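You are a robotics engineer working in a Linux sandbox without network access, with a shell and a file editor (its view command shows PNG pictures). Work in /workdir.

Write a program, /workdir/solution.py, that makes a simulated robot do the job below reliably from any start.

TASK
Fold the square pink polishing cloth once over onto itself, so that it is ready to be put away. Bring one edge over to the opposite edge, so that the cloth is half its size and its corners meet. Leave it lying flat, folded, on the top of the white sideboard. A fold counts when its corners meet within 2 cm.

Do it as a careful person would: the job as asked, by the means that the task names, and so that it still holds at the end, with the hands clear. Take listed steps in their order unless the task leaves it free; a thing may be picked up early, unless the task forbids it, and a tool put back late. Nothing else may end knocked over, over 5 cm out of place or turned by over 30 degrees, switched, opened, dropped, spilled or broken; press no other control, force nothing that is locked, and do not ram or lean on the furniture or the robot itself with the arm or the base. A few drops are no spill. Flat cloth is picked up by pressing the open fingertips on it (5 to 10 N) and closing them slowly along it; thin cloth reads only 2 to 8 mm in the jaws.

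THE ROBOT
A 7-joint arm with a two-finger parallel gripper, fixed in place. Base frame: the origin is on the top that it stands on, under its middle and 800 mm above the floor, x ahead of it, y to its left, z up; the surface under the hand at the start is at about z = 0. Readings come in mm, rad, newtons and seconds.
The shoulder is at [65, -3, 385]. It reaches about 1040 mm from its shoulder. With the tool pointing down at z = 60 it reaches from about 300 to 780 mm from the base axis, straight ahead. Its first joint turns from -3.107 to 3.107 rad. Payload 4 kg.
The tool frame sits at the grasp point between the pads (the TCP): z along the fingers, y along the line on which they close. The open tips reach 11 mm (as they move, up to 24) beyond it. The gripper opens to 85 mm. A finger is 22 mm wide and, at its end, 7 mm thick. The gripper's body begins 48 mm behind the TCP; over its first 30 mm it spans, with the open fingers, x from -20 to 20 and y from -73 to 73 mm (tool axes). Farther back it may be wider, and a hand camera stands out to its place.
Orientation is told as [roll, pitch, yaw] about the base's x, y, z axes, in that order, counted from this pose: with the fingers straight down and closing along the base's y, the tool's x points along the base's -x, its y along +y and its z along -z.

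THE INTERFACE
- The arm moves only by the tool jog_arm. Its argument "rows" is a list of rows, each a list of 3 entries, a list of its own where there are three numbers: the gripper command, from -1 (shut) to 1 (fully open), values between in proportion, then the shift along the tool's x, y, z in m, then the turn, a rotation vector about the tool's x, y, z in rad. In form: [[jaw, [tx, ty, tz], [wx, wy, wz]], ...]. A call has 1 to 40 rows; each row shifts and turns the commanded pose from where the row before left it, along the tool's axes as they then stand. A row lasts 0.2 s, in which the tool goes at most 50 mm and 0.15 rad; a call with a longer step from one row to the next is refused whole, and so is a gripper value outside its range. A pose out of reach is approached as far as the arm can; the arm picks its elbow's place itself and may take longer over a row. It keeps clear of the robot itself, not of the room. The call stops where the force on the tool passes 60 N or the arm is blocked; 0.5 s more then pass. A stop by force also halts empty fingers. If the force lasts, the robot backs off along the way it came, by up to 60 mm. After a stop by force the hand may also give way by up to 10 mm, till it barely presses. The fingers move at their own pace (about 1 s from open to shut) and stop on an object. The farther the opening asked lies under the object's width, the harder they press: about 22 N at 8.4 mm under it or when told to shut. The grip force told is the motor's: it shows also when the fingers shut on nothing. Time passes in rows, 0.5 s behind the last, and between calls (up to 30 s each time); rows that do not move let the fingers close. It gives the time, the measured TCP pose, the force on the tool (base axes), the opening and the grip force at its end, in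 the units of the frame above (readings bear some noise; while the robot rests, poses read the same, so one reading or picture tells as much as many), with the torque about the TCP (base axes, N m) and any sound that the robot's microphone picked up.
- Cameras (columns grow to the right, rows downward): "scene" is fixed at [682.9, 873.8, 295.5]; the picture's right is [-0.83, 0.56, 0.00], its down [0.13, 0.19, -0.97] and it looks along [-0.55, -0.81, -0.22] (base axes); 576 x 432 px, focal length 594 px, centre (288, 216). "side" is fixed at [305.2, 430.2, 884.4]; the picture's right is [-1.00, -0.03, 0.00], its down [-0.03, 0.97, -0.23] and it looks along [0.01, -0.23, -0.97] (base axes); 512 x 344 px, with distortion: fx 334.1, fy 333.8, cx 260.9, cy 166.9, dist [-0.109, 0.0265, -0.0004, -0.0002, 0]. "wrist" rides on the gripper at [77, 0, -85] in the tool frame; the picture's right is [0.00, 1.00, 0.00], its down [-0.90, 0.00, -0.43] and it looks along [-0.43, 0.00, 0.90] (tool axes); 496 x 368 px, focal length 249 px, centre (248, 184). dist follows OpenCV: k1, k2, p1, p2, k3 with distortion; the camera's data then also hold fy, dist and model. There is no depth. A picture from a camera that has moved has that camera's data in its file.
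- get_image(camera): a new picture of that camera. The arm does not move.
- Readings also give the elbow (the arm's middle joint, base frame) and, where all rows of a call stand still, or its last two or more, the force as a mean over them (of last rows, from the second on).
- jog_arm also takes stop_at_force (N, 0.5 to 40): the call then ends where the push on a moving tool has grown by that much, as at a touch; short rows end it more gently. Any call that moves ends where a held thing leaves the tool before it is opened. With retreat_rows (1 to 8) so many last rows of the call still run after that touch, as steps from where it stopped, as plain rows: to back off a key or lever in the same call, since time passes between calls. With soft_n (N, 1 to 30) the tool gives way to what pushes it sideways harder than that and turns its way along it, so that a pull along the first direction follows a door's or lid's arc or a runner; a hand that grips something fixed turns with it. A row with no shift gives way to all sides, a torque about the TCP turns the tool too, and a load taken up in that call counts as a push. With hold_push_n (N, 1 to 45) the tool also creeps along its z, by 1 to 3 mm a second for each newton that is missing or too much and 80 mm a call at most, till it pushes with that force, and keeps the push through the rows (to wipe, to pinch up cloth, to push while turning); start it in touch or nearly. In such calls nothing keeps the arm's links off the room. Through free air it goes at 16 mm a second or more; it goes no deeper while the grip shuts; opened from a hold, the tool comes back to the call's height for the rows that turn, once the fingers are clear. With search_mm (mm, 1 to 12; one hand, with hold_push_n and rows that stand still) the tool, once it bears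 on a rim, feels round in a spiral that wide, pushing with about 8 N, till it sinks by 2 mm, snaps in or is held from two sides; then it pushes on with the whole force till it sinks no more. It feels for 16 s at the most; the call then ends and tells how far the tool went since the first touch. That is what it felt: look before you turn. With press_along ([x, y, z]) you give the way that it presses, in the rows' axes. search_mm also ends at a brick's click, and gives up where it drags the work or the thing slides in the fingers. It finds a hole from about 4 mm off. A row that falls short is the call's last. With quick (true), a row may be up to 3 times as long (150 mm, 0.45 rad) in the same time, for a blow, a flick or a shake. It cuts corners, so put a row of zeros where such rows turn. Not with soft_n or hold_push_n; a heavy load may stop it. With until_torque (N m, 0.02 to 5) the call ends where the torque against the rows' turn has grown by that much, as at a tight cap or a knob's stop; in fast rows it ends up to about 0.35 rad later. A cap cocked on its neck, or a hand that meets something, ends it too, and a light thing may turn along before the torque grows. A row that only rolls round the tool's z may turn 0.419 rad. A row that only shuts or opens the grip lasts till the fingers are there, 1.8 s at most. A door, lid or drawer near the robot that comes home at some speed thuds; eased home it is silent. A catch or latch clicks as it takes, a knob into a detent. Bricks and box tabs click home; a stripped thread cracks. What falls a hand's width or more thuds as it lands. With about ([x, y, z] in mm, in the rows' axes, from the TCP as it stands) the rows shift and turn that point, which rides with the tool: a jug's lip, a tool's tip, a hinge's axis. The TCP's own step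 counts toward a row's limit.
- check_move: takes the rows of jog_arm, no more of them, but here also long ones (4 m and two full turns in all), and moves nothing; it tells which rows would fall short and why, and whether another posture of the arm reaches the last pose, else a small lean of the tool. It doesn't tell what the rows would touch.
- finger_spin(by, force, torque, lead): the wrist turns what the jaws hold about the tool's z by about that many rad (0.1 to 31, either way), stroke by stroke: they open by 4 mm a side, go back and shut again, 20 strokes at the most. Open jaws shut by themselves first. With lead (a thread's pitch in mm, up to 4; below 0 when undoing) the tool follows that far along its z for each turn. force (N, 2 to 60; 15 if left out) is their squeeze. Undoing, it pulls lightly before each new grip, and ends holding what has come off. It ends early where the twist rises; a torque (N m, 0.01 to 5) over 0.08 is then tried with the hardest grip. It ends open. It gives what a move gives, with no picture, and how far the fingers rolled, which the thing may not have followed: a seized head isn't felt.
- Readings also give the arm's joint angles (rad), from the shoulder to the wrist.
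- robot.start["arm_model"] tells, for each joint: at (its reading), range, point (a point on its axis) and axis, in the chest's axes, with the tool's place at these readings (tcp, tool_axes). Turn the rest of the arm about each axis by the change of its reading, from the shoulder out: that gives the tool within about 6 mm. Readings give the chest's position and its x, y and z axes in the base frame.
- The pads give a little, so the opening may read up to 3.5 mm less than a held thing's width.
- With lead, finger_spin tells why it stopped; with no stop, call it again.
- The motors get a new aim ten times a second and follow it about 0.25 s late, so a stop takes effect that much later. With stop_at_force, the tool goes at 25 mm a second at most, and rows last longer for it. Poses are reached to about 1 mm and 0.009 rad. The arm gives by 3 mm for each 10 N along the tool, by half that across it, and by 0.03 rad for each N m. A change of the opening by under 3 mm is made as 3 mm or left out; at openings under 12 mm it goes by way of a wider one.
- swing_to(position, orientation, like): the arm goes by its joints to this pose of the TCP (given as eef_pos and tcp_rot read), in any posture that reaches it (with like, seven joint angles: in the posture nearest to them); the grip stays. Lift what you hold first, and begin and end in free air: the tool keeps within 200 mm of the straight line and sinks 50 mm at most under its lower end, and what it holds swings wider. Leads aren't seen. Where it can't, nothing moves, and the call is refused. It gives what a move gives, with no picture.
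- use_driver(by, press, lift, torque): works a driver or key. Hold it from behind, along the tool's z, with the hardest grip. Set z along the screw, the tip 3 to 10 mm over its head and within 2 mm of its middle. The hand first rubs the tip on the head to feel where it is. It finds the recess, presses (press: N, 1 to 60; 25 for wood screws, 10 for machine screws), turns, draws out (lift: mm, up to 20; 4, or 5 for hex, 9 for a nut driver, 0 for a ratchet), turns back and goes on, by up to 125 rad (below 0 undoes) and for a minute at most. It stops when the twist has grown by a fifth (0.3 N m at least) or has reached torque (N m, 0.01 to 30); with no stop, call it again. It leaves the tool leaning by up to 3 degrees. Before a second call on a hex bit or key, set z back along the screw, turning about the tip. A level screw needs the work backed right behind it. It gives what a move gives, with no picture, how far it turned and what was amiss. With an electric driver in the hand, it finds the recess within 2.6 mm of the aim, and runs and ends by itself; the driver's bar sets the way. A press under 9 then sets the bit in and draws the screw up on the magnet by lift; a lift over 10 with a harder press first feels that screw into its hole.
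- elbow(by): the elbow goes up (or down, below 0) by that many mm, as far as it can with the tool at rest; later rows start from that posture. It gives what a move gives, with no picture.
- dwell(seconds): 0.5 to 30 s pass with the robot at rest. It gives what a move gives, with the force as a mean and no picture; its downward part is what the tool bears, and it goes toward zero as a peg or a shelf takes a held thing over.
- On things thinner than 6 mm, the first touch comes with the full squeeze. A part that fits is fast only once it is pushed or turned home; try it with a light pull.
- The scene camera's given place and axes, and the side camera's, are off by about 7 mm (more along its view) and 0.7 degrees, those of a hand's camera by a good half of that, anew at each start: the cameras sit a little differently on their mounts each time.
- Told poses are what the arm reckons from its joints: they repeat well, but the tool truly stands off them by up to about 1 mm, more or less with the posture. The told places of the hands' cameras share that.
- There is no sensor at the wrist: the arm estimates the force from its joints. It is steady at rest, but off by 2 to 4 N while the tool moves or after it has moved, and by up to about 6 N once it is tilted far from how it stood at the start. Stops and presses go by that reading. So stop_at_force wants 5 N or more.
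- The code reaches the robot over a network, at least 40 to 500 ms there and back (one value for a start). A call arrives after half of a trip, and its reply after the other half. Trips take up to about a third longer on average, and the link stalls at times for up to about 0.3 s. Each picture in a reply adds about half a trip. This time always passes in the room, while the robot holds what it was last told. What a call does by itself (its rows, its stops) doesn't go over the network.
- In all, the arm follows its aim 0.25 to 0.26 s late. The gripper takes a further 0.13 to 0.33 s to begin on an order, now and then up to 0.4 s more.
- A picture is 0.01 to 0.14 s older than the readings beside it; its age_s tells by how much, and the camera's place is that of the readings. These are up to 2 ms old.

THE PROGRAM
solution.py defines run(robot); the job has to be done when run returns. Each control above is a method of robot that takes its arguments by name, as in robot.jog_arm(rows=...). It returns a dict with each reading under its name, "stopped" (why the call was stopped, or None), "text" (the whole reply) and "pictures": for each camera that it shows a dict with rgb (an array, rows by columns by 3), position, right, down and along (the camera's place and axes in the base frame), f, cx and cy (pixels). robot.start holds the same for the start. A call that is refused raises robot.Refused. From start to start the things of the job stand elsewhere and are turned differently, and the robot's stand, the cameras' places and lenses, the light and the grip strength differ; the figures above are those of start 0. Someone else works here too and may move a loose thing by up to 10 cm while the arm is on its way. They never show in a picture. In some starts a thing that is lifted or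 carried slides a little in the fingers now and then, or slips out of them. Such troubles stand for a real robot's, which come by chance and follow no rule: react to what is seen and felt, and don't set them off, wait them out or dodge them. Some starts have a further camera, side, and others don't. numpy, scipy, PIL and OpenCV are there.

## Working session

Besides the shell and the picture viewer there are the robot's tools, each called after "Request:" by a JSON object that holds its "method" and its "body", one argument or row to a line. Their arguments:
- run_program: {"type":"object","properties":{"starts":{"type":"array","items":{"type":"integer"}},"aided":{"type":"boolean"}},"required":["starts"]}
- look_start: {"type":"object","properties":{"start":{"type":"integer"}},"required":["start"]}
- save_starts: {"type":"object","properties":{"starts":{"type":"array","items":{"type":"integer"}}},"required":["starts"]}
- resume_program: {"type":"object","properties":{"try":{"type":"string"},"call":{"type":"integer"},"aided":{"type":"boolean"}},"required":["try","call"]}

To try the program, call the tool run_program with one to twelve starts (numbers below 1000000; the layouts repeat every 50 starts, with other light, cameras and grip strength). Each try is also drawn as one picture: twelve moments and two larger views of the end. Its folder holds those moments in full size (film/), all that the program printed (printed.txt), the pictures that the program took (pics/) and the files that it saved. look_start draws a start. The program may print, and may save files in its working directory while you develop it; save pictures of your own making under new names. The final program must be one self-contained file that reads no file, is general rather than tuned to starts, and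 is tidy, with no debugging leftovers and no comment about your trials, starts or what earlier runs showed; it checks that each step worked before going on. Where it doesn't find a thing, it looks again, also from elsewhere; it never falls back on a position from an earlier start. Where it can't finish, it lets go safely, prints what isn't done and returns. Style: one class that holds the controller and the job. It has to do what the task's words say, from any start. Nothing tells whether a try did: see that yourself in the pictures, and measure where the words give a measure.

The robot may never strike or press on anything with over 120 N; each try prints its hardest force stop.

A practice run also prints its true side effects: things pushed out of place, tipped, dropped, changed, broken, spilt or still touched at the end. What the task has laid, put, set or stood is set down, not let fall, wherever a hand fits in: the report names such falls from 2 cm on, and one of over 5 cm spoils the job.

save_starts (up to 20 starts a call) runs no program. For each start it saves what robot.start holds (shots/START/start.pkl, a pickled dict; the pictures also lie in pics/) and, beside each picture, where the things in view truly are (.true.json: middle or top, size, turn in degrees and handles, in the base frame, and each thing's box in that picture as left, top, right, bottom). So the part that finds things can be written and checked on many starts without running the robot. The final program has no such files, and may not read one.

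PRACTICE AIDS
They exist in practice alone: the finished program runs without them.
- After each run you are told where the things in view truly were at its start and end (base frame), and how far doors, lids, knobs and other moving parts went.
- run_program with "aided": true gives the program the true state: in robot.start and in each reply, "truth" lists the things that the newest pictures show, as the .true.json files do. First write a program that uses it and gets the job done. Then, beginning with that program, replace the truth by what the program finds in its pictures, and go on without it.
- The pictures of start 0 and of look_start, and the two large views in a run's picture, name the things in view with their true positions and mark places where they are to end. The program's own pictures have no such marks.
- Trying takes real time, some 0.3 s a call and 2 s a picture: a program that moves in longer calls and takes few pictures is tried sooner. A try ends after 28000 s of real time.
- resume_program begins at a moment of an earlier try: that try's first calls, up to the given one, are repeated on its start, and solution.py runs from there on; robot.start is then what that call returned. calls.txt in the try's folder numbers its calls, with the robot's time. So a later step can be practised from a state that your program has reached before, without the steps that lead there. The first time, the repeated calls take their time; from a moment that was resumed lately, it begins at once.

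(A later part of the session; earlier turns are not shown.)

Request:
{"method": "run_program", "body": {
  "starts": [20,21,22,23,24,25,26,27,28,29,30,31]
}}

```text
start 20: the program ran to its end; ended at 83 s after 42 calls; force stops 0; side effects: none; picture: runs/052_start20/film.png
truly, at the start (base frame, mm): polishing cloth middle [439.0, 309.0, 1.0], its own corners [[432.0, 484.0, 1.0], [268.0, 309.0, 1.0], [443.0, 142.0, 1.0], [606.0, 317.0, 1.0]], 100% lying open; sideboard top top [406.0, 301.0, 0.0], turned -135.0 degrees; second right findings cabinet drawer middle [700.0, 438.0, 175.0], slid to 0.0 (shut 0.0, open 125.0); top right findings cabinet drawer middle [700.0, 438.0, 248.0], slid to 0.0 (shut 0.0, open 125.0); third right findings cabinet drawer middle [700.0, 438.0, 102.0], slid to 0.0 (shut 0.0, open 125.0); bottom right findings cabinet drawer middle [700.0, 438.0, 29.0], slid to 0.0 (shut 0.0, open 125.0); second third findings cabinet drawer middle [768.0, 507.0, 175.0], slid to 0.0 (shut 0.0, open 125.0); top third findings cabinet drawer middle [768.0, 507.0, 248.0], slid to 0.0 (shut 0.0, open 125.0); third third findings cabinet drawer middle [768.0, 507.0, 102.0], slid to 0.0 (shut 0.0, open 125.0); top sideboard drawer middle [359.0, 348.0, -170.0], slid to 0.0 (shut 0.0, open 308.0); bottom third findings cabinet drawer middle [768.0, 507.0, 29.0], slid to 0.0 (shut 0.0, open 125.0)
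truly, at the end (base frame, mm): polishing cloth middle [473.0, 345.0, 2.0], its own corners [[426.0, 475.0, 1.0], [427.0, 472.0, 3.0], [595.0, 305.0, 4.0], [595.0, 302.0, 1.0]], 52% lying open; sideboard top top [406.0, 301.0, 0.0], turned -135.0 degrees; top right findings cabinet drawer middle [700.0, 438.0, 248.0], slid to 0.0 (shut 0.0, open 125.0); second right findings cabinet drawer middle [700.0, 438.0, 175.0], slid to 0.0 (shut 0.0, open 125.0); third right findings cabinet drawer middle [700.0, 438.0, 102.0], slid to 0.0 (shut 0.0, open 125.0); top third findings cabinet drawer middle [768.0, 507.0, 248.0], slid to 0.0 (shut 0.0, open 125.0); second third findings cabinet drawer middle [768.0, 507.0, 175.0], slid to 0.0 (shut 0.0, open 125.0); bottom right findings cabinet drawer middle [700.0, 438.0, 29.0], slid to 0.0 (shut 0.0, open 125.0); third third findings cabinet drawer middle [768.0, 507.0, 102.0], slid to 0.0 (shut 0.0, open 125.0); bottom third findings cabinet drawer middle [768.0, 507.0, 29.0], slid to 0.0 (shut 0.0, open 125.0); top second findings cabinet drawer middle [837.0, 575.0, 248.0], slid to 0.0 (shut 0.0, open 125.0); second second findings cabinet drawer middle [837.0, 575.0, 175.0], slid to 0.0 (shut 0.0, open 125.0)
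truly, parts that move: second right findings cabinet drawer slides from 0 (shut) to 125 (open) mm: 0 at the start, 0 to 0 on the way, 0 at the end; top right findings cabinet drawer slides from 0 (shut) to 125 (open) mm: 0 at the start, 0 to 0 on the way, 0 at the end; third right findings cabinet drawer slides from 0 (shut) to 125 (open) mm: 0 at the start, 0 to 0 on the way, 0 at the end; bottom right findings cabinet drawer slides from 0 (shut) to 125 (open) mm: 0 at the start, 0 to 0 on the way, 0 at the end; second third findings cabinet drawer slides from 0 (shut) to 125 (open) mm: 0 at the start, 0 to 0 on the way, 0 at the end; top third findings cabinet drawer slides from 0 (shut) to 125 (open) mm: 0 at the start, 0 to 0 on the way, 0 at the end; third third findings cabinet drawer slides from 0 (shut) to 125 (open) mm: 0 at the start, 0 to 0 on the way, 0 at the end; top sideboard drawer slides from 0 (shut) to 308 (open) mm: 0 at the start, 0 to 0 on the way, 0 at the end
The cloth is folded and lies flat.

start 21: the program ran to its end; ended at 91 s after 42 calls; force stops 0; side effects: none; picture: runs/052_start21/film.png
truly, at the start (base frame, mm): polishing cloth middle [403.0, 273.0, 1.0], its own corners [[396.0, 448.0, 1.0], [233.0, 274.0, 1.0], [408.0, 107.0, 1.0], [571.0, 282.0, 1.0]], 100% lying open; sideboard top top [370.0, 266.0, 0.0], turned -135.0 degrees; top right findings cabinet drawer middle [664.0, 403.0, 248.0], slid to 0.0 (shut 0.0, open 125.0); second right findings cabinet drawer middle [664.0, 403.0, 175.0], slid to 0.0 (shut 0.0, open 125.0); third right findings cabinet drawer middle [664.0, 403.0, 102.0], slid to 0.0 (shut 0.0, open 125.0); bottom right findings cabinet drawer middle [664.0, 403.0, 29.0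], slid to 0.0 (shut 0.0, open 125.0); top third findings cabinet drawer middle [733.0, 472.0, 248.0], slid to 0.0 (shut 0.0, open 125.0); second third findings cabinet drawer middle [733.0, 472.0, 175.0], slid to 0.0 (shut 0.0, open 125.0); third third findings cabinet drawer middle [733.0, 472.0, 102.0], slid to 0.0 (shut 0.0, open 125.0); bottom third findings cabinet drawer middle [733.0, 472.0, 29.0], slid to 0.0 (shut 0.0, open 125.0)
truly, at the end (base frame, mm): polishing cloth middle [438.0, 307.0, 2.0], its own corners [[390.0, 436.0, 1.0], [392.0, 434.0, 3.0], [562.0, 267.0, 4.0], [559.0, 263.0, 1.0]], 51% lying open; sideboard top top [370.0, 266.0, 0.0], turned -135.0 degrees; top right findings cabinet drawer middle [664.0, 403.0, 248.0], slid to 0.0 (shut 0.0, open 125.0); second right findings cabinet drawer middle [664.0, 403.0, 175.0], slid to 0.0 (shut 0.0, open 125.0); third right findings cabinet drawer middle [664.0, 403.0, 102.0], slid to 0.0 (shut 0.0, open 125.0); top third findings cabinet drawer middle [733.0, 472.0, 248.0], slid to 0.0 (shut 0.0, open 125.0); second third findings cabinet drawer middle [733.0, 472.0, 175.0], slid to 0.0 (shut 0.0, open 125.0); bottom right findings cabinet drawer middle [664.0, 403.0, 29.0], slid to 0.0 (shut 0.0, open 125.0); third third findings cabinet drawer middle [733.0, 472.0, 102.0], slid to 0.0 (shut 0.0, open 125.0); bottom third findings cabinet drawer middle [733.0, 472.0, 29.0], slid to 0.0 (shut 0.0, open 125.0); second second findings cabinet drawer middle [801.0, 540.0, 175.0], slid to 0.0 (shut 0.0, open 125.0)
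truly, parts that move: top right findings cabinet drawer slides from 0 (shut) to 125 (open) mm: 0 at the start, 0 to 0 on the way, 0 at the end; second right findings cabinet drawer slides from 0 (shut) to 125 (open) mm: 0 at the start, 0 to 0 on the way, 0 at the end; third right findings cabinet drawer slides from 0 (shut) to 125 (open) mm: 0 at the start, 0 to 0 on the way, 0 at the end; bottom right findings cabinet drawer slides from 0 (shut) to 125 (open) mm: 0 at the start, 0 to 0 on the way, 0 at the end; top third findings cabinet drawer slides from 0 (shut) to 125 (open) mm: 0 at the start, 0 to 0 on the way, 0 at the end; second third findings cabinet drawer slides from 0 (shut) to 125 (open) mm: 0 at the start, 0 to 0 on the way, 0 at the end; third third findings cabinet drawer slides from 0 (shut) to 125 (open) mm: 0 at the start, 0 to 0 on the way, 0 at the end; bottom third findings cabinet drawer slides from 0 (shut) to 125 (open) mm: 0 at the start, 0 to 0 on the way, 0 at the end
The cloth is folded and lies flat.

start 22: the program ran to its end; ended at 87 s after 42 calls; force stops 0; side effects: none; picture: runs/052_start22/film.png
truly, at the start (base frame, mm): polishing cloth middle [403.0, 344.0, 1.0], its own corners [[396.0, 519.0, 1.0], [233.0, 345.0, 1.0], [408.0, 178.0, 1.0], [571.0, 352.0, 1.0]], 100% lying open; sideboard top top [370.0, 337.0, 0.0], turned -135.0 degrees; top right findings cabinet drawer middle [664.0, 474.0, 248.0], slid to 0.0 (shut 0.0, open 125.0); second right findings cabinet drawer middle [664.0, 474.0, 175.0], slid to 0.0 (shut 0.0, open 125.0); third right findings cabinet drawer middle [664.0, 474.0, 102.0], slid to 0.0 (shut 0.0, open 125.0); top third findings cabinet drawer middle [733.0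, 542.0, 248.0], slid to 0.0 (shut 0.0, open 125.0); bottom right findings cabinet drawer middle [664.0, 474.0, 29.0], slid to 0.0 (shut 0.0, open 125.0); second third findings cabinet drawer middle [733.0, 542.0, 175.0], slid to 0.0 (shut 0.0, open 125.0); third third findings cabinet drawer middle [733.0, 542.0, 102.0], slid to 0.0 (shut 0.0, open 125.0); bottom third findings cabinet drawer middle [733.0, 542.0, 29.0], slid to 0.0 (shut 0.0, open 125.0)
truly, at the end (base frame, mm): polishing cloth middle [438.0, 380.0, 2.0], its own corners [[390.0, 509.0, 1.0], [392.0, 507.0, 3.0], [561.0, 338.0, 4.0], [559.0, 337.0, 1.0]], 51% lying open; sideboard top top [370.0, 337.0, 0.0], turned -135.0 degrees; top right findings cabinet drawer middle [664.0, 474.0, 248.0], slid to 0.0 (shut 0.0, open 125.0); second right findings cabinet drawer middle [664.0, 474.0, 175.0], slid to 0.0 (shut 0.0, open 125.0); third right findings cabinet drawer middle [664.0, 474.0, 102.0], slid to 0.0 (shut 0.0, open 125.0); top third findings cabinet drawer middle [733.0, 542.0, 248.0], slid to 0.0 (shut 0.0, open 125.0); second third findings cabinet drawer middle [733.0, 542.0, 175.0], slid to 0.0 (shut 0.0, open 125.0); bottom right findings cabinet drawer middle [664.0, 474.0, 29.0], slid to 0.0 (shut 0.0, open 125.0); third third findings cabinet drawer middle [733.0, 542.0, 102.0], slid to 0.0 (shut 0.0, open 125.0); bottom third findings cabinet drawer middle [733.0, 542.0, 29.0], slid to 0.0 (shut 0.0, open 125.0); top second findings cabinet drawer middle [801.0, 611.0, 248.0], slid to 0.0 (shut 0.0, open 125.0); second second findings cabinet drawer middle [801.0, 611.0, 175.0], slid to 0.0 (shut 0.0, open 125.0)
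truly, parts that move: top right findings cabinet drawer slides from 0 (shut) to 125 (open) mm: 0 at the start, 0 to 0 on the way, 0 at the end; second right findings cabinet drawer slides from 0 (shut) to 125 (open) mm: 0 at the start, 0 to 0 on the way, 0 at the end; third right findings cabinet drawer slides from 0 (shut) to 125 (open) mm: 0 at the start, 0 to 0 on the way, 0 at the end; top third findings cabinet drawer slides from 0 (shut) to 125 (open) mm: 0 at the start, 0 to 0 on the way, 0 at the end; bottom right findings cabinet drawer slides from 0 (shut) to 125 (open) mm: 0 at the start, 0 to 0 on the way, 0 at the end; second third findings cabinet drawer slides from 0 (shut) to 125 (open) mm: 0 at the start, 0 to 0 on the way, 0 at the end; third third findings cabinet drawer slides from 0 (shut) to 125 (open) mm: 0 at the start, 0 to 0 on the way, 0 at the end; bottom third findings cabinet drawer slides from 0 (shut) to 125 (open) mm: 0 at the start, 0 to 0 on the way, 0 at the end
The cloth is folded and lies flat.

start 23: the program ran to its end; ended at 84 s after 42 calls; force stops 0; side effects: none; picture: runs/052_start23/film.png
truly, at the start (base frame, mm): polishing cloth middle [403.0, 273.0, 1.0], its own corners [[396.0, 448.0, 1.0], [233.0, 274.0, 1.0], [408.0, 107.0, 1.0], [571.0, 282.0, 1.0]], 100% lying open; sideboard top top [370.0, 266.0, 0.0], turned -135.0 degrees; top sideboard drawer middle [324.0, 313.0, -170.0], slid to 0.0 (shut 0.0, open 308.0); second right findings cabinet drawer middle [664.0, 403.0, 175.0], slid to 0.0 (shut 0.0, open 125.0); top right findings cabinet drawer middle [664.0, 403.0, 248.0], slid to 0.0 (shut 0.0, open 125.0); third right findings cabinet drawer middle [664.0, 403.0,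 102.0], slid to 0.0 (shut 0.0, open 125.0)
truly, at the end (base frame, mm): polishing cloth middle [436.0, 306.0, 2.0], its own corners [[391.0, 436.0, 1.0], [391.0, 433.0, 3.0], [559.0, 265.0, 4.0], [558.0, 261.0, 1.0]], 50% lying open; sideboard top top [370.0, 266.0, 0.0], turned -135.0 degrees; top right findings cabinet drawer middle [664.0, 403.0, 248.0], slid to 0.0 (shut 0.0, open 125.0); second right findings cabinet drawer middle [664.0, 403.0, 175.0], slid to 0.0 (shut 0.0, open 125.0); third right findings cabinet drawer middle [664.0, 403.0, 102.0], slid to 0.0 (shut 0.0, open 125.0); top third findings cabinet drawer middle [733.0, 472.0, 248.0], slid to 0.0 (shut 0.0, open 125.0); second third findings cabinet drawer middle [733.0, 472.0, 175.0], slid to 0.0 (shut 0.0, open 125.0); bottom right findings cabinet drawer middle [664.0, 403.0, 29.0], slid to 0.0 (shut 0.0, open 125.0); third third findings cabinet drawer middle [733.0, 472.0, 102.0], slid to 0.0 (shut 0.0, open 125.0); bottom third findings cabinet drawer middle [733.0, 472.0, 29.0], slid to 0.0 (shut 0.0, open 125.0); top second findings cabinet drawer middle [801.0, 540.0, 248.0], slid to 0.0 (shut 0.0, open 125.0); second second findings cabinet drawer middle [801.0, 540.0, 175.0], slid to 0.0 (shut 0.0, open 125.0)
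truly, parts that move: top sideboard drawer slides from 0 (shut) to 308 (open) mm: 0 at the start, 0 to 0 on the way, 0 at the end; second right findings cabinet drawer slides from 0 (shut) to 125 (open) mm: 0 at the start, 0 to 0 on the way, 0 at the end; top right findings cabinet drawer slides from 0 (shut) to 125 (open) mm: 0 at the start, 0 to 0 on the way, 0 at the end; third right findings cabinet drawer slides from 0 (shut) to 125 (open) mm: 0 at the start, 0 to 0 on the way, 0 at the end; top third findings cabinet drawer slides from 0 (shut) to 125 (open) mm: 0 at the start, 0 to 0 on the way, 0 at the end; bottom right findings cabinet drawer slides from 0 (shut) to 125 (open) mm: 0 at the start, 0 to 0 on the way, 0 at the end; second third findings cabinet drawer slides from 0 (shut) to 125 (open) mm: 0 at the start, 0 to 0 on the way, 0 at the end; third third findings cabinet drawer slides from 0 (shut) to 125 (open) mm: 0 at the start, 0 to 0 on the way, 0 at the end
The cloth is folded and lies flat.

start 24: the program ran to its end; ended at 89 s after 42 calls; force stops 0; side effects: none; picture: runs/052_start24/film.png
truly, at the start (base frame, mm): polishing cloth middle [474.0, 344.0, 1.0], its own corners [[467.0, 519.0, 1.0], [304.0, 345.0, 1.0], [479.0, 178.0, 1.0], [642.0, 352.0, 1.0]], 100% lying open; sideboard top top [441.0, 337.0, 0.0], turned -135.0 degrees; top right findings cabinet drawer middle [735.0, 474.0, 248.0], slid to 0.0 (shut 0.0, open 125.0); second right findings cabinet drawer middle [735.0, 474.0, 175.0], slid to 0.0 (shut 0.0, open 125.0)
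truly, at the end (base frame, mm): polishing cloth middle [509.0, 380.0, 2.0], its own corners [[460.0, 509.0, 1.0], [460.0, 506.0, 3.0], [632.0, 341.0, 4.0], [631.0, 338.0, 1.0]], 50% lying open; sideboard top top [441.0, 337.0, 0.0], turned -135.0 degrees; top right findings cabinet drawer middle [735.0, 474.0, 248.0], slid to 0.0 (shut 0.0, open 125.0); second right findings cabinet drawer middle [735.0, 474.0, 175.0], slid to 0.0 (shut 0.0, open 125.0); third right findings cabinet drawer middle [735.0, 474.0, 102.0], slid to 0.0 (shut 0.0, open 125.0); top third findings cabinet drawer middle [803.0, 542.0, 248.0], slid to 0.0 (shut 0.0, open 125.0); second third findings cabinet drawer middle [803.0, 542.0, 175.0], slid to 0.0 (shut 0.0, open 125.0); bottom right findings cabinet drawer middle [735.0, 474.0, 29.0], slid to 0.0 (shut 0.0, open 125.0); third third findings cabinet drawer middle [803.0, 542.0, 102.0], slid to 0.0 (shut 0.0, open 125.0); bottom third findings cabinet drawer middle [803.0, 542.0, 29.0], slid to 0.0 (shut 0.0, open 125.0); top second findings cabinet drawer middle [872.0, 611.0, 248.0], slid to 0.0 (shut 0.0, open 125.0); second second findings cabinet drawer middle [872.0, 611.0, 175.0], slid to 0.0 (shut 0.0, open 125.0)
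truly, parts that move: top right findings cabinet drawer slides from 0 (shut) to 125 (open) mm: 0 at the start, 0 to 0 on the way, 0 at the end; second right findings cabinet drawer slides from 0 (shut) to 125 (open) mm: 0 at the start, 0 to 0 on the way, 0 at the end; third right findings cabinet drawer slides from 0 (shut) to 125 (open) mm: 0 at the start, 0 to 0 on the way, 0 at the end; top third findings cabinet drawer slides from 0 (shut) to 125 (open) mm: 0 at the start, 0 to 0 on the way, 0 at the end; bottom right findings cabinet drawer slides from 0 (shut) to 125 (open) mm: 0 at the start, 0 to 0 on the way, 0 at the end; second third findings cabinet drawer slides from 0 (shut) to 125 (open) mm: 0 at the start, 0 to 0 on the way, 0 at the end; third third findings cabinet drawer slides from 0 (shut) to 125 (open) mm: 0 at the start, 0 to 0 on the way, 0 at the end; top sideboard drawer slides from 0 (shut) to 308 (open) mm: 0 at the start, 0 to 0 on the way, 0 at the end
The cloth is folded and lies flat.

start 25: the program ran to its end; ended at 89 s after 42 calls; force stops 0; side effects: none; picture: runs/052_start25/film.png
truly, at the start (base frame, mm): polishing cloth middle [439.0, 309.0, 1.0], its own corners [[432.0, 484.0, 1.0], [268.0, 309.0, 1.0], [443.0, 142.0, 1.0], [606.0, 317.0, 1.0]], 100% lying open; sideboard top top [406.0, 301.0, 0.0], turned -135.0 degrees; top right findings cabinet drawer middle [700.0, 438.0, 248.0], slid to 0.0 (shut 0.0, open 125.0); second right findings cabinet drawer middle [700.0, 438.0, 175.0], slid to 0.0 (shut 0.0, open 125.0); third right findings cabinet drawer middle [700.0, 438.0, 102.0], slid to 0.0 (shut 0.0, open 125.0); bottom right findings cabinet drawer middle [700.0, 438.0, 29.0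], slid to 0.0 (shut 0.0, open 125.0); top third findings cabinet drawer middle [768.0, 507.0, 248.0], slid to 0.0 (shut 0.0, open 125.0); second third findings cabinet drawer middle [768.0, 507.0, 175.0], slid to 0.0 (shut 0.0, open 125.0); third third findings cabinet drawer middle [768.0, 507.0, 102.0], slid to 0.0 (shut 0.0, open 125.0); top sideboard drawer middle [359.0, 348.0, -170.0], slid to 0.0 (shut 0.0, open 308.0); bottom third findings cabinet drawer middle [768.0, 507.0, 29.0], slid to 0.0 (shut 0.0, open 125.0)
truly, at the end (base frame, mm): polishing cloth middle [473.0, 346.0, 2.0], its own corners [[424.0, 475.0, 1.0], [428.0, 472.0, 3.0], [596.0, 304.0, 4.0], [595.0, 304.0, 1.0]], 52% lying open; sideboard top top [406.0, 301.0, 0.0], turned -135.0 degrees; top right findings cabinet drawer middle [700.0, 438.0, 248.0], slid to 0.0 (shut 0.0, open 125.0); second right findings cabinet drawer middle [700.0, 438.0, 175.0], slid to 0.0 (shut 0.0, open 125.0); third right findings cabinet drawer middle [700.0, 438.0, 102.0], slid to 0.0 (shut 0.0, open 125.0); top third findings cabinet drawer middle [768.0, 507.0, 248.0], slid to 0.0 (shut 0.0, open 125.0); second third findings cabinet drawer middle [768.0, 507.0, 175.0], slid to 0.0 (shut 0.0, open 125.0); bottom right findings cabinet drawer middle [700.0, 438.0, 29.0], slid to 0.0 (shut 0.0, open 125.0); third third findings cabinet drawer middle [768.0, 507.0, 102.0], slid to 0.0 (shut 0.0, open 125.0); bottom third findings cabinet drawer middle [768.0, 507.0, 29.0], slid to 0.0 (shut 0.0, open 125.0); top second findings cabinet drawer middle [837.0, 575.0, 248.0], slid to 0.0 (shut 0.0, open 125.0); second second findings cabinet drawer middle [837.0, 575.0, 175.0], slid to 0.0 (shut 0.0, open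 125.0)
truly, parts that move: top right findings cabinet drawer slides from 0 (shut) to 125 (open) mm: 0 at the start, 0 to 0 on the way, 0 at the end; second right findings cabinet drawer slides from 0 (shut) to 125 (open) mm: 0 at the start, 0 to 0 on the way, 0 at the end; third right findings cabinet drawer slides from 0 (shut) to 125 (open) mm: 0 at the start, 0 to 0 on the way, 0 at the end; bottom right findings cabinet drawer slides from 0 (shut) to 125 (open) mm: 0 at the start, 0 to 0 on the way, 0 at the end; top third findings cabinet drawer slides from 0 (shut) to 125 (open) mm: 0 at the start, 0 to 0 on the way, 0 at the end; second third findings cabinet drawer slides from 0 (shut) to 125 (open) mm: 0 at the start, 0 to 0 on the way, 0 at the end; third third findings cabinet drawer slides from 0 (shut) to 125 (open) mm: 0 at the start, 0 to 0 on the way, 0 at the end; top sideboard drawer slides from 0 (shut) to 308 (open) mm: 0 at the start, 0 to 0 on the way, 0 at the end
The cloth is folded and lies flat.

start 26: the program ran to its end; ended at 94 s after 42 calls; force stops 0; side effects: none; picture: runs/052_start26/film.png
truly, at the start (base frame, mm): polishing cloth middle [368.0, 309.0, 1.0], its own corners [[361.0, 484.0, 1.0], [198.0, 309.0, 1.0], [373.0, 143.0, 1.0], [536.0, 317.0, 1.0]], 100% lying open; sideboard top top [335.0, 301.0, 0.0], turned -135.0 degrees
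truly, at the end (base frame, mm): polishing cloth middle [402.0, 341.0, 2.0], its own corners [[356.0, 470.0, 1.0], [356.0, 468.0, 3.0], [525.0, 301.0, 4.0], [523.0, 295.0, 1.0]], 51% lying open; sideboard top top [335.0, 301.0, 0.0], turned -135.0 degrees; top right findings cabinet drawer middle [629.0, 438.0, 248.0], slid to 0.0 (shut 0.0, open 125.0); second right findings cabinet drawer middle [629.0, 438.0, 175.0], slid to 0.0 (shut 0.0, open 125.0); third right findings cabinet drawer middle [629.0, 438.0, 102.0], slid to 0.0 (shut 0.0, open 125.0); bottom right findings cabinet drawer middle [629.0, 438.0, 29.0], slid to 0.0 (shut 0.0, open 125.0); third third findings cabinet drawer middle [697.0, 507.0, 102.0], slid to 0.0 (shut 0.0, open 125.0); bottom third findings cabinet drawer middle [697.0, 507.0, 29.0], slid to 0.0 (shut 0.0, open 125.0)
truly, parts that move: top right findings cabinet drawer slides from 0 (shut) to 125 (open) mm: 0 at the start, 0 to 0 on the way, 0 at the end; second right findings cabinet drawer slides from 0 (shut) to 125 (open) mm: 0 at the start, 0 to 0 on the way, 0 at the end; third right findings cabinet drawer slides from 0 (shut) to 125 (open) mm: 0 at the start, 0 to 0 on the way, 0 at the end; bottom right findings cabinet drawer slides from 0 (shut) to 125 (open) mm: 0 at the start, 0 to 0 on the way, 0 at the end; top sideboard drawer slides from 0 (shut) to 308 (open) mm: 0 at the start, 0 to 0 on the way, 0 at the end; bottom third findings cabinet drawer slides from 0 (shut) to 125 (open) mm: 0 at the start, 0 to 0 on the way, 0 at the end; third third findings cabinet drawer slides from 0 (shut) to 125 (open) mm: 0 at the start, 0 to 0 on the way, 0 at the end
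The cloth is folded and lies flat.

start 27: the program ran to its end; ended at 288 s after 128 calls; force stops 0; side effects: none; picture: runs/052_start27/film.png
truly, at the start (base frame, mm): polishing cloth middle [439.0, 309.0, 1.0], its own corners [[431.0, 484.0, 1.0], [268.0, 309.0, 1.0], [443.0, 143.0, 1.0], [606.0, 317.0, 1.0]], 100% lying open; sideboard top top [406.0, 301.0, 0.0], turned -135.0 degrees
truly, at the end (base frame, mm): polishing cloth middle [440.0, 375.0, 2.0], its own corners [[385.0, 500.0, 1.0], [385.0, 497.0, 2.0], [565.0, 353.0, 3.0], [564.0, 337.0, 1.0]], 52% lying open; sideboard top top [406.0, 301.0, 0.0], turned -135.0 degrees; top right findings cabinet drawer middle [700.0, 438.0, 248.0], slid to 0.0 (shut 0.0, open 125.0); second right findings cabinet drawer middle [700.0, 438.0, 175.0], slid to 0.0 (shut 0.0, open 125.0); third right findings cabinet drawer middle [700.0, 438.0, 102.0], slid to 0.0 (shut 0.0, open 125.0); second third findings cabinet drawer middle [768.0, 507.0, 175.0], slid to 0.0 (shut 0.0, open 125.0); bottom right findings cabinet drawer middle [700.0, 438.0, 29.0], slid to 0.0 (shut 0.0, open 125.0); third third findings cabinet drawer middle [768.0, 507.0, 102.0], slid to 0.0 (shut 0.0, open 125.0); bottom third findings cabinet drawer middle [768.0, 507.0, 29.0], slid to 0.0 (shut 0.0, open 125.0)
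truly, parts that move: bottom right findings cabinet drawer slides from 0 (shut) to 125 (open) mm: 0 at the start, 0 to 0 on the way, 0 at the end; third right findings cabinet drawer slides from 0 (shut) to 125 (open) mm: 0 at the start, 0 to 0 on the way, 0 at the end; top sideboard drawer slides from 0 (shut) to 308 (open) mm: 0 at the start, 0 to 0 on the way, 0 at the end; middle sideboard drawer slides from 0 (shut) to 308 (open) mm: 0 at the start, 0 to 0 on the way, 0 at the end; second right findings cabinet drawer slides from 0 (shut) to 125 (open) mm: 0 at the start, 0 to 0 on the way, 0 at the end; bottom third findings cabinet drawer slides from 0 (shut) to 125 (open) mm: 0 at the start, 0 to 0 on the way, 0 at the end; top right findings cabinet drawer slides from 0 (shut) to 125 (open) mm: 0 at the start, 0 to 0 on the way, 0 at the end; third third findings cabinet drawer slides from 0 (shut) to 125 (open) mm: 0 at the start, 0 to 0 on the way, 0 at the end
The cloth is folded and lies flat.

start 28: the program ran to its end; ended at 109 s after 42 calls; force stops 0; side effects: none; picture: runs/052_start28/film.png
truly, at the start (base frame, mm): polishing cloth middle [403.0, 344.0, 1.0], its own corners [[396.0, 519.0, 1.0], [233.0, 345.0, 1.0], [408.0, 178.0, 1.0], [571.0, 352.0, 1.0]], 100% lying open; sideboard top top [370.0, 337.0, 0.0], turned -135.0 degrees; top right findings cabinet drawer middle [664.0, 474.0, 248.0], slid to 0.0 (shut 0.0, open 125.0); second right findings cabinet drawer middle [664.0, 474.0, 175.0], slid to 0.0 (shut 0.0, open 125.0); third right findings cabinet drawer middle [664.0, 474.0, 102.0], slid to 0.0 (shut 0.0, open 125.0)
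truly, at the end (base frame, mm): polishing cloth middle [438.0, 380.0, 2.0], its own corners [[390.0, 509.0, 1.0], [394.0, 507.0, 3.0], [561.0, 338.0, 4.0], [559.0, 338.0, 1.0]], 52% lying open; sideboard top top [370.0, 337.0, 0.0], turned -135.0 degrees; top right findings cabinet drawer middle [664.0, 474.0, 248.0], slid to 0.0 (shut 0.0, open 125.0); second right findings cabinet drawer middle [664.0, 474.0, 175.0], slid to 0.0 (shut 0.0, open 125.0); third right findings cabinet drawer middle [664.0, 474.0, 102.0], slid to 0.0 (shut 0.0, open 125.0); top third findings cabinet drawer middle [733.0, 542.0, 248.0], slid to 0.0 (shut 0.0, open 125.0); second third findings cabinet drawer middle [733.0, 542.0, 175.0], slid to 0.0 (shut 0.0, open 125.0); bottom right findings cabinet drawer middle [664.0, 474.0, 29.0], slid to 0.0 (shut 0.0, open 125.0); third third findings cabinet drawer middle [733.0, 542.0, 102.0], slid to 0.0 (shut 0.0, open 125.0); bottom third findings cabinet drawer middle [733.0, 542.0, 29.0], slid to 0.0 (shut 0.0, open 125.0); top second findings cabinet drawer middle [801.0, 611.0, 248.0], slid to 0.0 (shut 0.0, open 125.0); second second findings cabinet drawer middle [801.0, 611.0, 175.0], slid to 0.0 (shut 0.0, open 125.0)
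truly, parts that move: top right findings cabinet drawer slides from 0 (shut) to 125 (open) mm: 0 at the start, 0 to 0 on the way, 0 at the end; second right findings cabinet drawer slides from 0 (shut) to 125 (open) mm: 0 at the start, 0 to 0 on the way, 0 at the end; third right findings cabinet drawer slides from 0 (shut) to 125 (open) mm: 0 at the start, 0 to 0 on the way, 0 at the end; top third findings cabinet drawer slides from 0 (shut) to 125 (open) mm: 0 at the start, 0 to 0 on the way, 0 at the end; bottom right findings cabinet drawer slides from 0 (shut) to 125 (open) mm: 0 at the start, 0 to 0 on the way, 0 at the end; second third findings cabinet drawer slides from 0 (shut) to 125 (open) mm: 0 at the start, 0 to 0 on the way, 0 at the end; third third findings cabinet drawer slides from 0 (shut) to 125 (open) mm: 0 at the start, 0 to 0 on the way, 0 at the end; top sideboard drawer slides from 0 (shut) to 308 (open) mm: 0 at the start, 0 to 0 on the way, 0 at the end
The cloth is folded and lies flat.

start 29: the program ran to its end; ended at 91 s after 42 calls; force stops 0; side effects: none; picture: runs/052_start29/film.png
truly, at the start (base frame, mm): polishing cloth middle [474.0, 344.0, 1.0], its own corners [[467.0, 519.0, 1.0], [304.0, 345.0, 1.0], [479.0, 178.0, 1.0], [642.0, 352.0, 1.0]], 100% lying open; sideboard top top [441.0, 337.0, 0.0], turned -135.0 degrees
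truly, at the end (base frame, mm): polishing cloth middle [510.0, 382.0, 2.0], its own corners [[462.0, 511.0, 1.0], [464.0, 508.0, 3.0], [633.0, 340.0, 5.0], [632.0, 340.0, 1.0]], 51% lying open; sideboard top top [441.0, 337.0, 0.0], turned -135.0 degrees; top right findings cabinet drawer middle [735.0, 474.0, 248.0], slid to 0.0 (shut 0.0, open 125.0); second right findings cabinet drawer middle [735.0, 474.0, 175.0], slid to 0.0 (shut 0.0, open 125.0); third right findings cabinet drawer middle [735.0, 474.0, 102.0], slid to 0.0 (shut 0.0, open 125.0); top third findings cabinet drawer middle [803.0, 542.0, 248.0], slid to 0.0 (shut 0.0, open 125.0); second third findings cabinet drawer middle [803.0, 542.0, 175.0], slid to 0.0 (shut 0.0, open 125.0); bottom right findings cabinet drawer middle [735.0, 474.0, 29.0], slid to 0.0 (shut 0.0, open 125.0); third third findings cabinet drawer middle [803.0, 542.0, 102.0], slid to 0.0 (shut 0.0, open 125.0); bottom third findings cabinet drawer middle [803.0, 542.0, 29.0], slid to 0.0 (shut 0.0, open 125.0); top second findings cabinet drawer middle [872.0, 611.0, 248.0], slid to 0.0 (shut 0.0, open 125.0); second second findings cabinet drawer middle [872.0, 611.0, 175.0], slid to 0.0 (shut 0.0, open 125.0)
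truly, parts that move: top right findings cabinet drawer slides from 0 (shut) to 125 (open) mm: 0 at the start, 0 to 0 on the way, 0 at the end; second right findings cabinet drawer slides from 0 (shut) to 125 (open) mm: 0 at the start, 0 to 0 on the way, 0 at the end; third right findings cabinet drawer slides from 0 (shut) to 125 (open) mm: 0 at the start, 0 to 0 on the way, 0 at the end; top third findings cabinet drawer slides from 0 (shut) to 125 (open) mm: 0 at the start, 0 to 0 on the way, 0 at the end; bottom right findings cabinet drawer slides from 0 (shut) to 125 (open) mm: 0 at the start, 0 to 0 on the way, 0 at the end; second third findings cabinet drawer slides from 0 (shut) to 125 (open) mm: 0 at the start, 0 to 0 on the way, 0 at the end; third third findings cabinet drawer slides from 0 (shut) to 125 (open) mm: 0 at the start, 0 to 0 on the way, 0 at the end; top sideboard drawer slides from 0 (shut) to 308 (open) mm: 0 at the start, 0 to 0 on the way, 0 at the end
The cloth is folded and lies flat.

start 30: the program ran to its end; ended at 103 s after 42 calls; force stops 0; side effects: none; picture: runs/052_start30/film.png
truly, at the start (base frame, mm): polishing cloth middle [439.0, 309.0, 1.0], its own corners [[431.0, 484.0, 1.0], [268.0, 309.0, 1.0], [443.0, 143.0, 1.0], [606.0, 317.0, 1.0]], 100% lying open; sideboard top top [406.0, 301.0, 0.0], turned -135.0 degrees
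truly, at the end (base frame, mm): polishing cloth middle [473.0, 344.0, 2.0], its own corners [[423.0, 473.0, 1.0], [427.0, 470.0, 3.0], [597.0, 303.0, 4.0], [595.0, 303.0, 1.0]], 51% lying open; sideboard top top [406.0, 301.0, 0.0], turned -135.0 degrees; top right findings cabinet drawer middle [700.0, 438.0, 248.0], slid to 0.0 (shut 0.0, open 125.0); second right findings cabinet drawer middle [700.0, 438.0, 175.0], slid to 0.0 (shut 0.0, open 125.0); third right findings cabinet drawer middle [700.0, 438.0, 102.0], slid to 0.0 (shut 0.0, open 125.0); top third findings cabinet drawer middle [768.0, 507.0, 248.0], slid to 0.0 (shut 0.0, open 125.0); second third findings cabinet drawer middle [768.0, 507.0, 175.0], slid to 0.0 (shut 0.0, open 125.0); bottom right findings cabinet drawer middle [700.0, 438.0, 29.0], slid to 0.0 (shut 0.0, open 125.0); third third findings cabinet drawer middle [768.0, 507.0, 102.0], slid to 0.0 (shut 0.0, open 125.0); bottom third findings cabinet drawer middle [768.0, 507.0, 29.0], slid to 0.0 (shut 0.0, open 125.0); top second findings cabinet drawer middle [837.0, 575.0, 248.0], slid to 0.0 (shut 0.0, open 125.0); second second findings cabinet drawer middle [837.0, 575.0, 175.0], slid to 0.0 (shut 0.0, open 125.0)
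truly, parts that move: top right findings cabinet drawer slides from 0 (shut) to 125 (open) mm: 0 at the start, 0 to 0 on the way, 0 at the end; second right findings cabinet drawer slides from 0 (shut) to 125 (open) mm: 0 at the start, 0 to 0 on the way, 0 at the end; third right findings cabinet drawer slides from 0 (shut) to 125 (open) mm: 0 at the start, 0 to 0 on the way, 0 at the end; top third findings cabinet drawer slides from 0 (shut) to 125 (open) mm: 0 at the start, 0 to 0 on the way, 0 at the end; bottom right findings cabinet drawer slides from 0 (shut) to 125 (open) mm: 0 at the start, 0 to 0 on the way, 0 at the end; second third findings cabinet drawer slides from 0 (shut) to 125 (open) mm: 0 at the start, 0 to 0 on the way, 0 at the end; third third findings cabinet drawer slides from 0 (shut) to 125 (open) mm: 0 at the start, 0 to 0 on the way, 0 at the end; top sideboard drawer slides from 0 (shut) to 308 (open) mm: 0 at the start, 0 to 0 on the way, 0 at the end
The cloth is folded and lies flat.

start 31: the program ran to its end; ended at 91 s after 42 calls; force stops 0; side effects: none; picture: runs/052_start31/film.png
truly, at the start (base frame, mm): polishing cloth middle [439.0, 309.0, 1.0], its own corners [[431.0, 484.0, 1.0], [268.0, 309.0, 1.0], [443.0, 143.0, 1.0], [606.0, 317.0, 1.0]], 100% lying open; sideboard top top [406.0, 301.0, 0.0], turned -135.0 degrees; top right findings cabinet drawer middle [700.0, 438.0, 248.0], slid to 0.0 (shut 0.0, open 125.0); second right findings cabinet drawer middle [700.0, 438.0, 175.0], slid to 0.0 (shut 0.0, open 125.0); top sideboard drawer middle [359.0, 348.0, -170.0], slid to 0.0 (shut 0.0, open 308.0); third right findings cabinet drawer middle [700.0, 438.0, 102.0], slid to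 0.0 (shut 0.0, open 125.0)
truly, at the end (base frame, mm): polishing cloth middle [473.0, 343.0, 2.0], its own corners [[424.0, 471.0, 1.0], [427.0, 470.0, 3.0], [597.0, 303.0, 4.0], [594.0, 300.0, 1.0]], 51% lying open; sideboard top top [406.0, 301.0, 0.0], turned -135.0 degrees; top right findings cabinet drawer middle [700.0, 438.0, 248.0], slid to 0.0 (shut 0.0, open 125.0); second right findings cabinet drawer middle [700.0, 438.0, 175.0], slid to 0.0 (shut 0.0, open 125.0); third right findings cabinet drawer middle [700.0, 438.0, 102.0], slid to 0.0 (shut 0.0, open 125.0); bottom right findings cabinet drawer middle [700.0, 438.0, 29.0], slid to 0.0 (shut 0.0, open 125.0); third third findings cabinet drawer middle [768.0, 507.0, 102.0], slid to 0.0 (shut 0.0, open 125.0); bottom third findings cabinet drawer middle [768.0, 507.0, 29.0], slid to 0.0 (shut 0.0, open 125.0)
truly, parts that move: top right findings cabinet drawer slides from 0 (shut) to 125 (open) mm: 0 at the start, 0 to 0 on the way, 0 at the end; second right findings cabinet drawer slides from 0 (shut) to 125 (open) mm: 0 at the start, 0 to 0 on the way, 0 at the end; top sideboard drawer slides from 0 (shut) to 308 (open) mm: 0 at the start, 0 to 0 on the way, 0 at the end; third right findings cabinet drawer slides from 0 (shut) to 125 (open) mm: 0 at the start, 0 to 0 on the way, 0 at the end; bottom right findings cabinet drawer slides from 0 (shut) to 125 (open) mm: 0 at the start, 0 to 0 on the way, 0 at the end; bottom third findings cabinet drawer slides from 0 (shut) to 125 (open) mm: 0 at the start, 0 to 0 on the way, 0 at the end; third third findings cabinet drawer slides from 0 (shut) to 125 (open) mm: 0 at the start, 0 to 0 on the way, 0 at the end
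The cloth is folded and lies flat.
```

View /workdir/runs/052_start27/film.png

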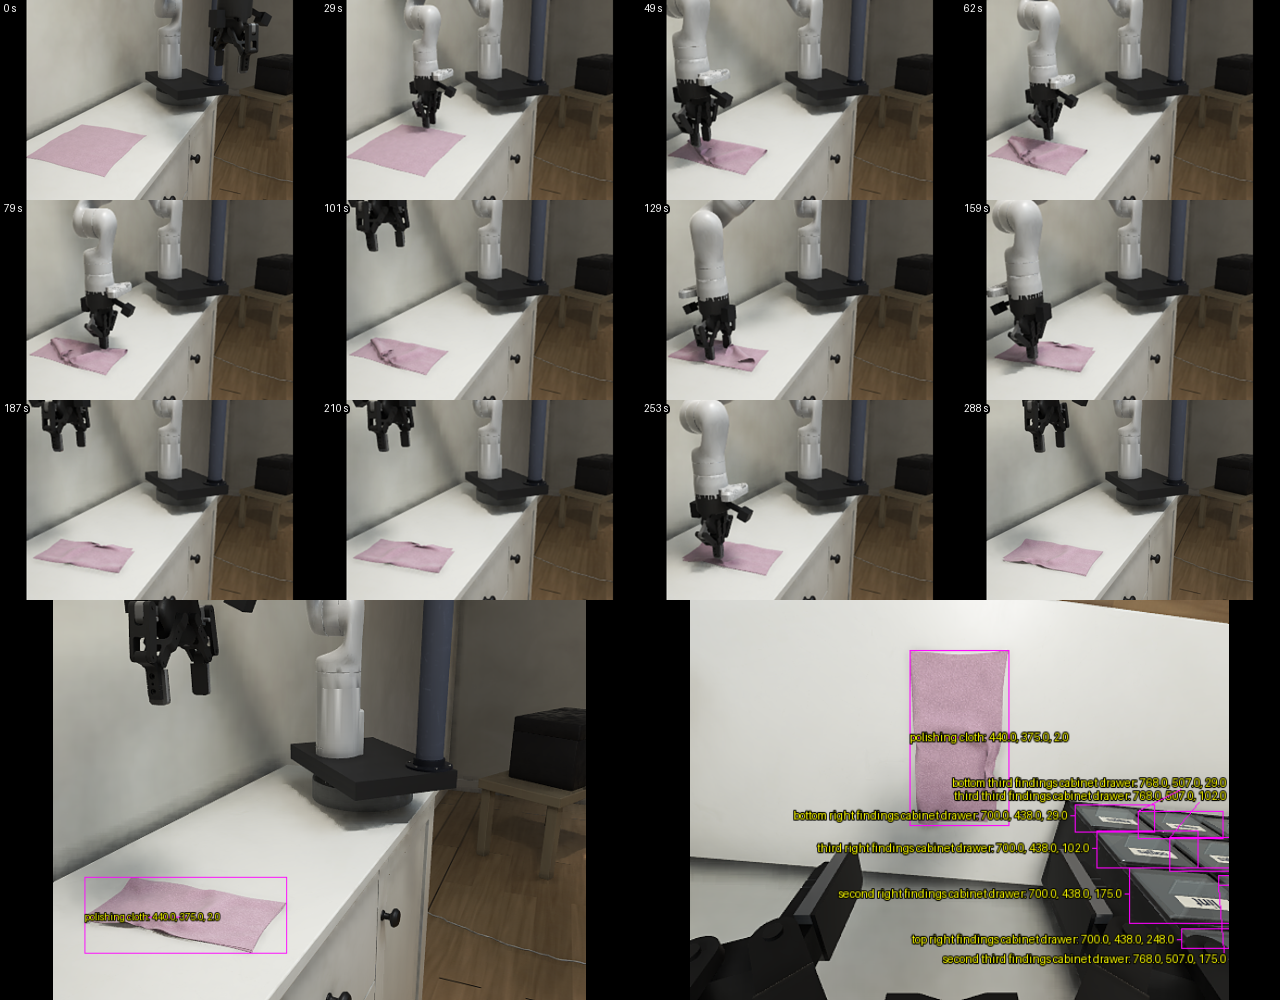

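```bash
cd /workdir && cut -c1-150 runs/052_start27/calls.txt | head -75; ls runs/052_start27/pics/*.png | xargs -n1 basename | tr '\n' ' '; cat dev/mw.py
```

```text
1 2.7 s swing_to
2 2.9 s get_image
3 12.3 s swing_to
4 12.6 s get_image
5 22.9 s swing_to
6 25.2 s jog_arm
7 25.4 s get_image
8 27.3 s jog_arm
9 28.6 s jog_arm
10 30.4 s jog_arm
11 30.6 s get_image
12 35.6 s jog_arm
13 38.7 s jog_arm
14 42.5 s jog_arm
15 42.8 s get_image
16 45.3 s jog_arm
17 47.2 s jog_arm
18 48.5 s jog_arm
19 50.2 s jog_arm
20 52.5 s swing_to
21 52.7 s get_image
22 56.1 s jog_arm
23 58.4 s jog_arm
24 59.7 s jog_arm
25 61.6 s jog_arm
26 63.6 s jog_arm
27 65.2 s jog_arm
28 66.7 s jog_arm
29 68.8 s jog_arm
30 70.1 s jog_arm
31 71.7 s jog_arm
32 73.6 s jog_arm
33 75.0 s jog_arm
34 77.1 s jog_arm
35 79.2 s jog_arm
36 80.5 s jog_arm
37 82.1 s jog_arm
38 84.2 s jog_arm
39 85.5 s jog_arm
40 87.6 s jog_arm
41 90.4 s swing_to
42 90.7 s get_image
43 100.9 s swing_to
44 101.1 s get_image
45 102.8 s swing_to
46 103.0 s get_image
47 113.2 s swing_to
48 115.5 s jog_arm
49 116.6 s jog_arm
50 119.1 s jog_arm
51 123.9 s jog_arm
52 128.6 s jog_arm
53 130.2 s jog_arm
54 131.1 s jog_arm
55 132.2 s jog_arm
56 134.7 s jog_arm
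57 139.1 s jog_arm
58 143.2 s jog_arm
59 144.7 s jog_arm
60 146.2 s jog_arm
61 149.5 s swing_to
62 149.7 s get_image
63 153.0 s jog_arm
64 155.1 s jog_arm
65 156.6 s jog_arm
66 158.5 s jog_arm
67 160.7 s jog_arm
68 162.0 s jog_arm
69 163.6 s jog_arm
70 165.8 s jog_arm
71 167.1 s jog_arm
72 168.7 s jog_arm
73 170.8 s jog_arm
74 172.1 s jog_arm
75 174.3 s jog_arm
000_scene.png 000_side.png 000_wrist.png 002_wrist.png 005_wrist.png 009_wrist.png 014_wrist.png 020_wrist.png 027_wrist.png 054_wrist.png 058_wrist.png 060_wrist.png 081_wrist.png 106_wrist.png 109_wrist.png 111_wrist.png 114_wrist.png 116_wrist.png 134_wrist.png 158_wrist.png import sys,glob,cv2,numpy as np,os
ims=[]
for a in sys.argv[1:]:
    r,idx=a.split(':'); r=glob.glob(f'/workdir/runs/{r}')[0]; fs=sorted(glob.glob(r+'/pics/*'+os.environ.get('CAM','wrist')+'.png'))
    for i in (idx.split(',') if idx!='all' else range(len(fs))):
        im=cv2.resize(cv2.imread(fs[int(i)]),(372,276)); cv2.putText(im,r.split('/')[-1]+'/'+fs[int(i)].split('/')[-1][:3],(3,12),0,0.42,(255,0,0),1); ims.append(im)
cols=int(os.environ.get('COLS',3))
while len(ims)%cols and len(ims)>cols: ims.append(ims[0]*0)
cv2.imwrite('/workdir/pics/m.png',np.vstack([np.hstack(ims[i:i+cols]) for i in range(0,len(ims),cols)]))
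```

```bash
cd /workdir && COLS=4 python3 dev/mw.py '052_start27:1,2,3,4,5,6,7,10,11,12,16,17' && cp pics/m.png pics/m27.png && COLS=4 python3 dev/mw.py '052_start30:1,2,3,4,5,6,7' '052_start27:4,5' '052_start31:4,5' && cp pics/m.png pics/m30.png; ls runs/052_start27 runs/052_start27/film
```

```text
runs/052_start27:
calls.txt
film
film.png
pics
printed.txt
solution.py

runs/052_start27/film:
00_0s.png
01_29s.png
02_49s.png
03_62s.png
04_79s.png
05_101s.png
06_129s.png
07_159s.png
08_187s.png
09_210s.png
10_253s.png
11_288s.png
```

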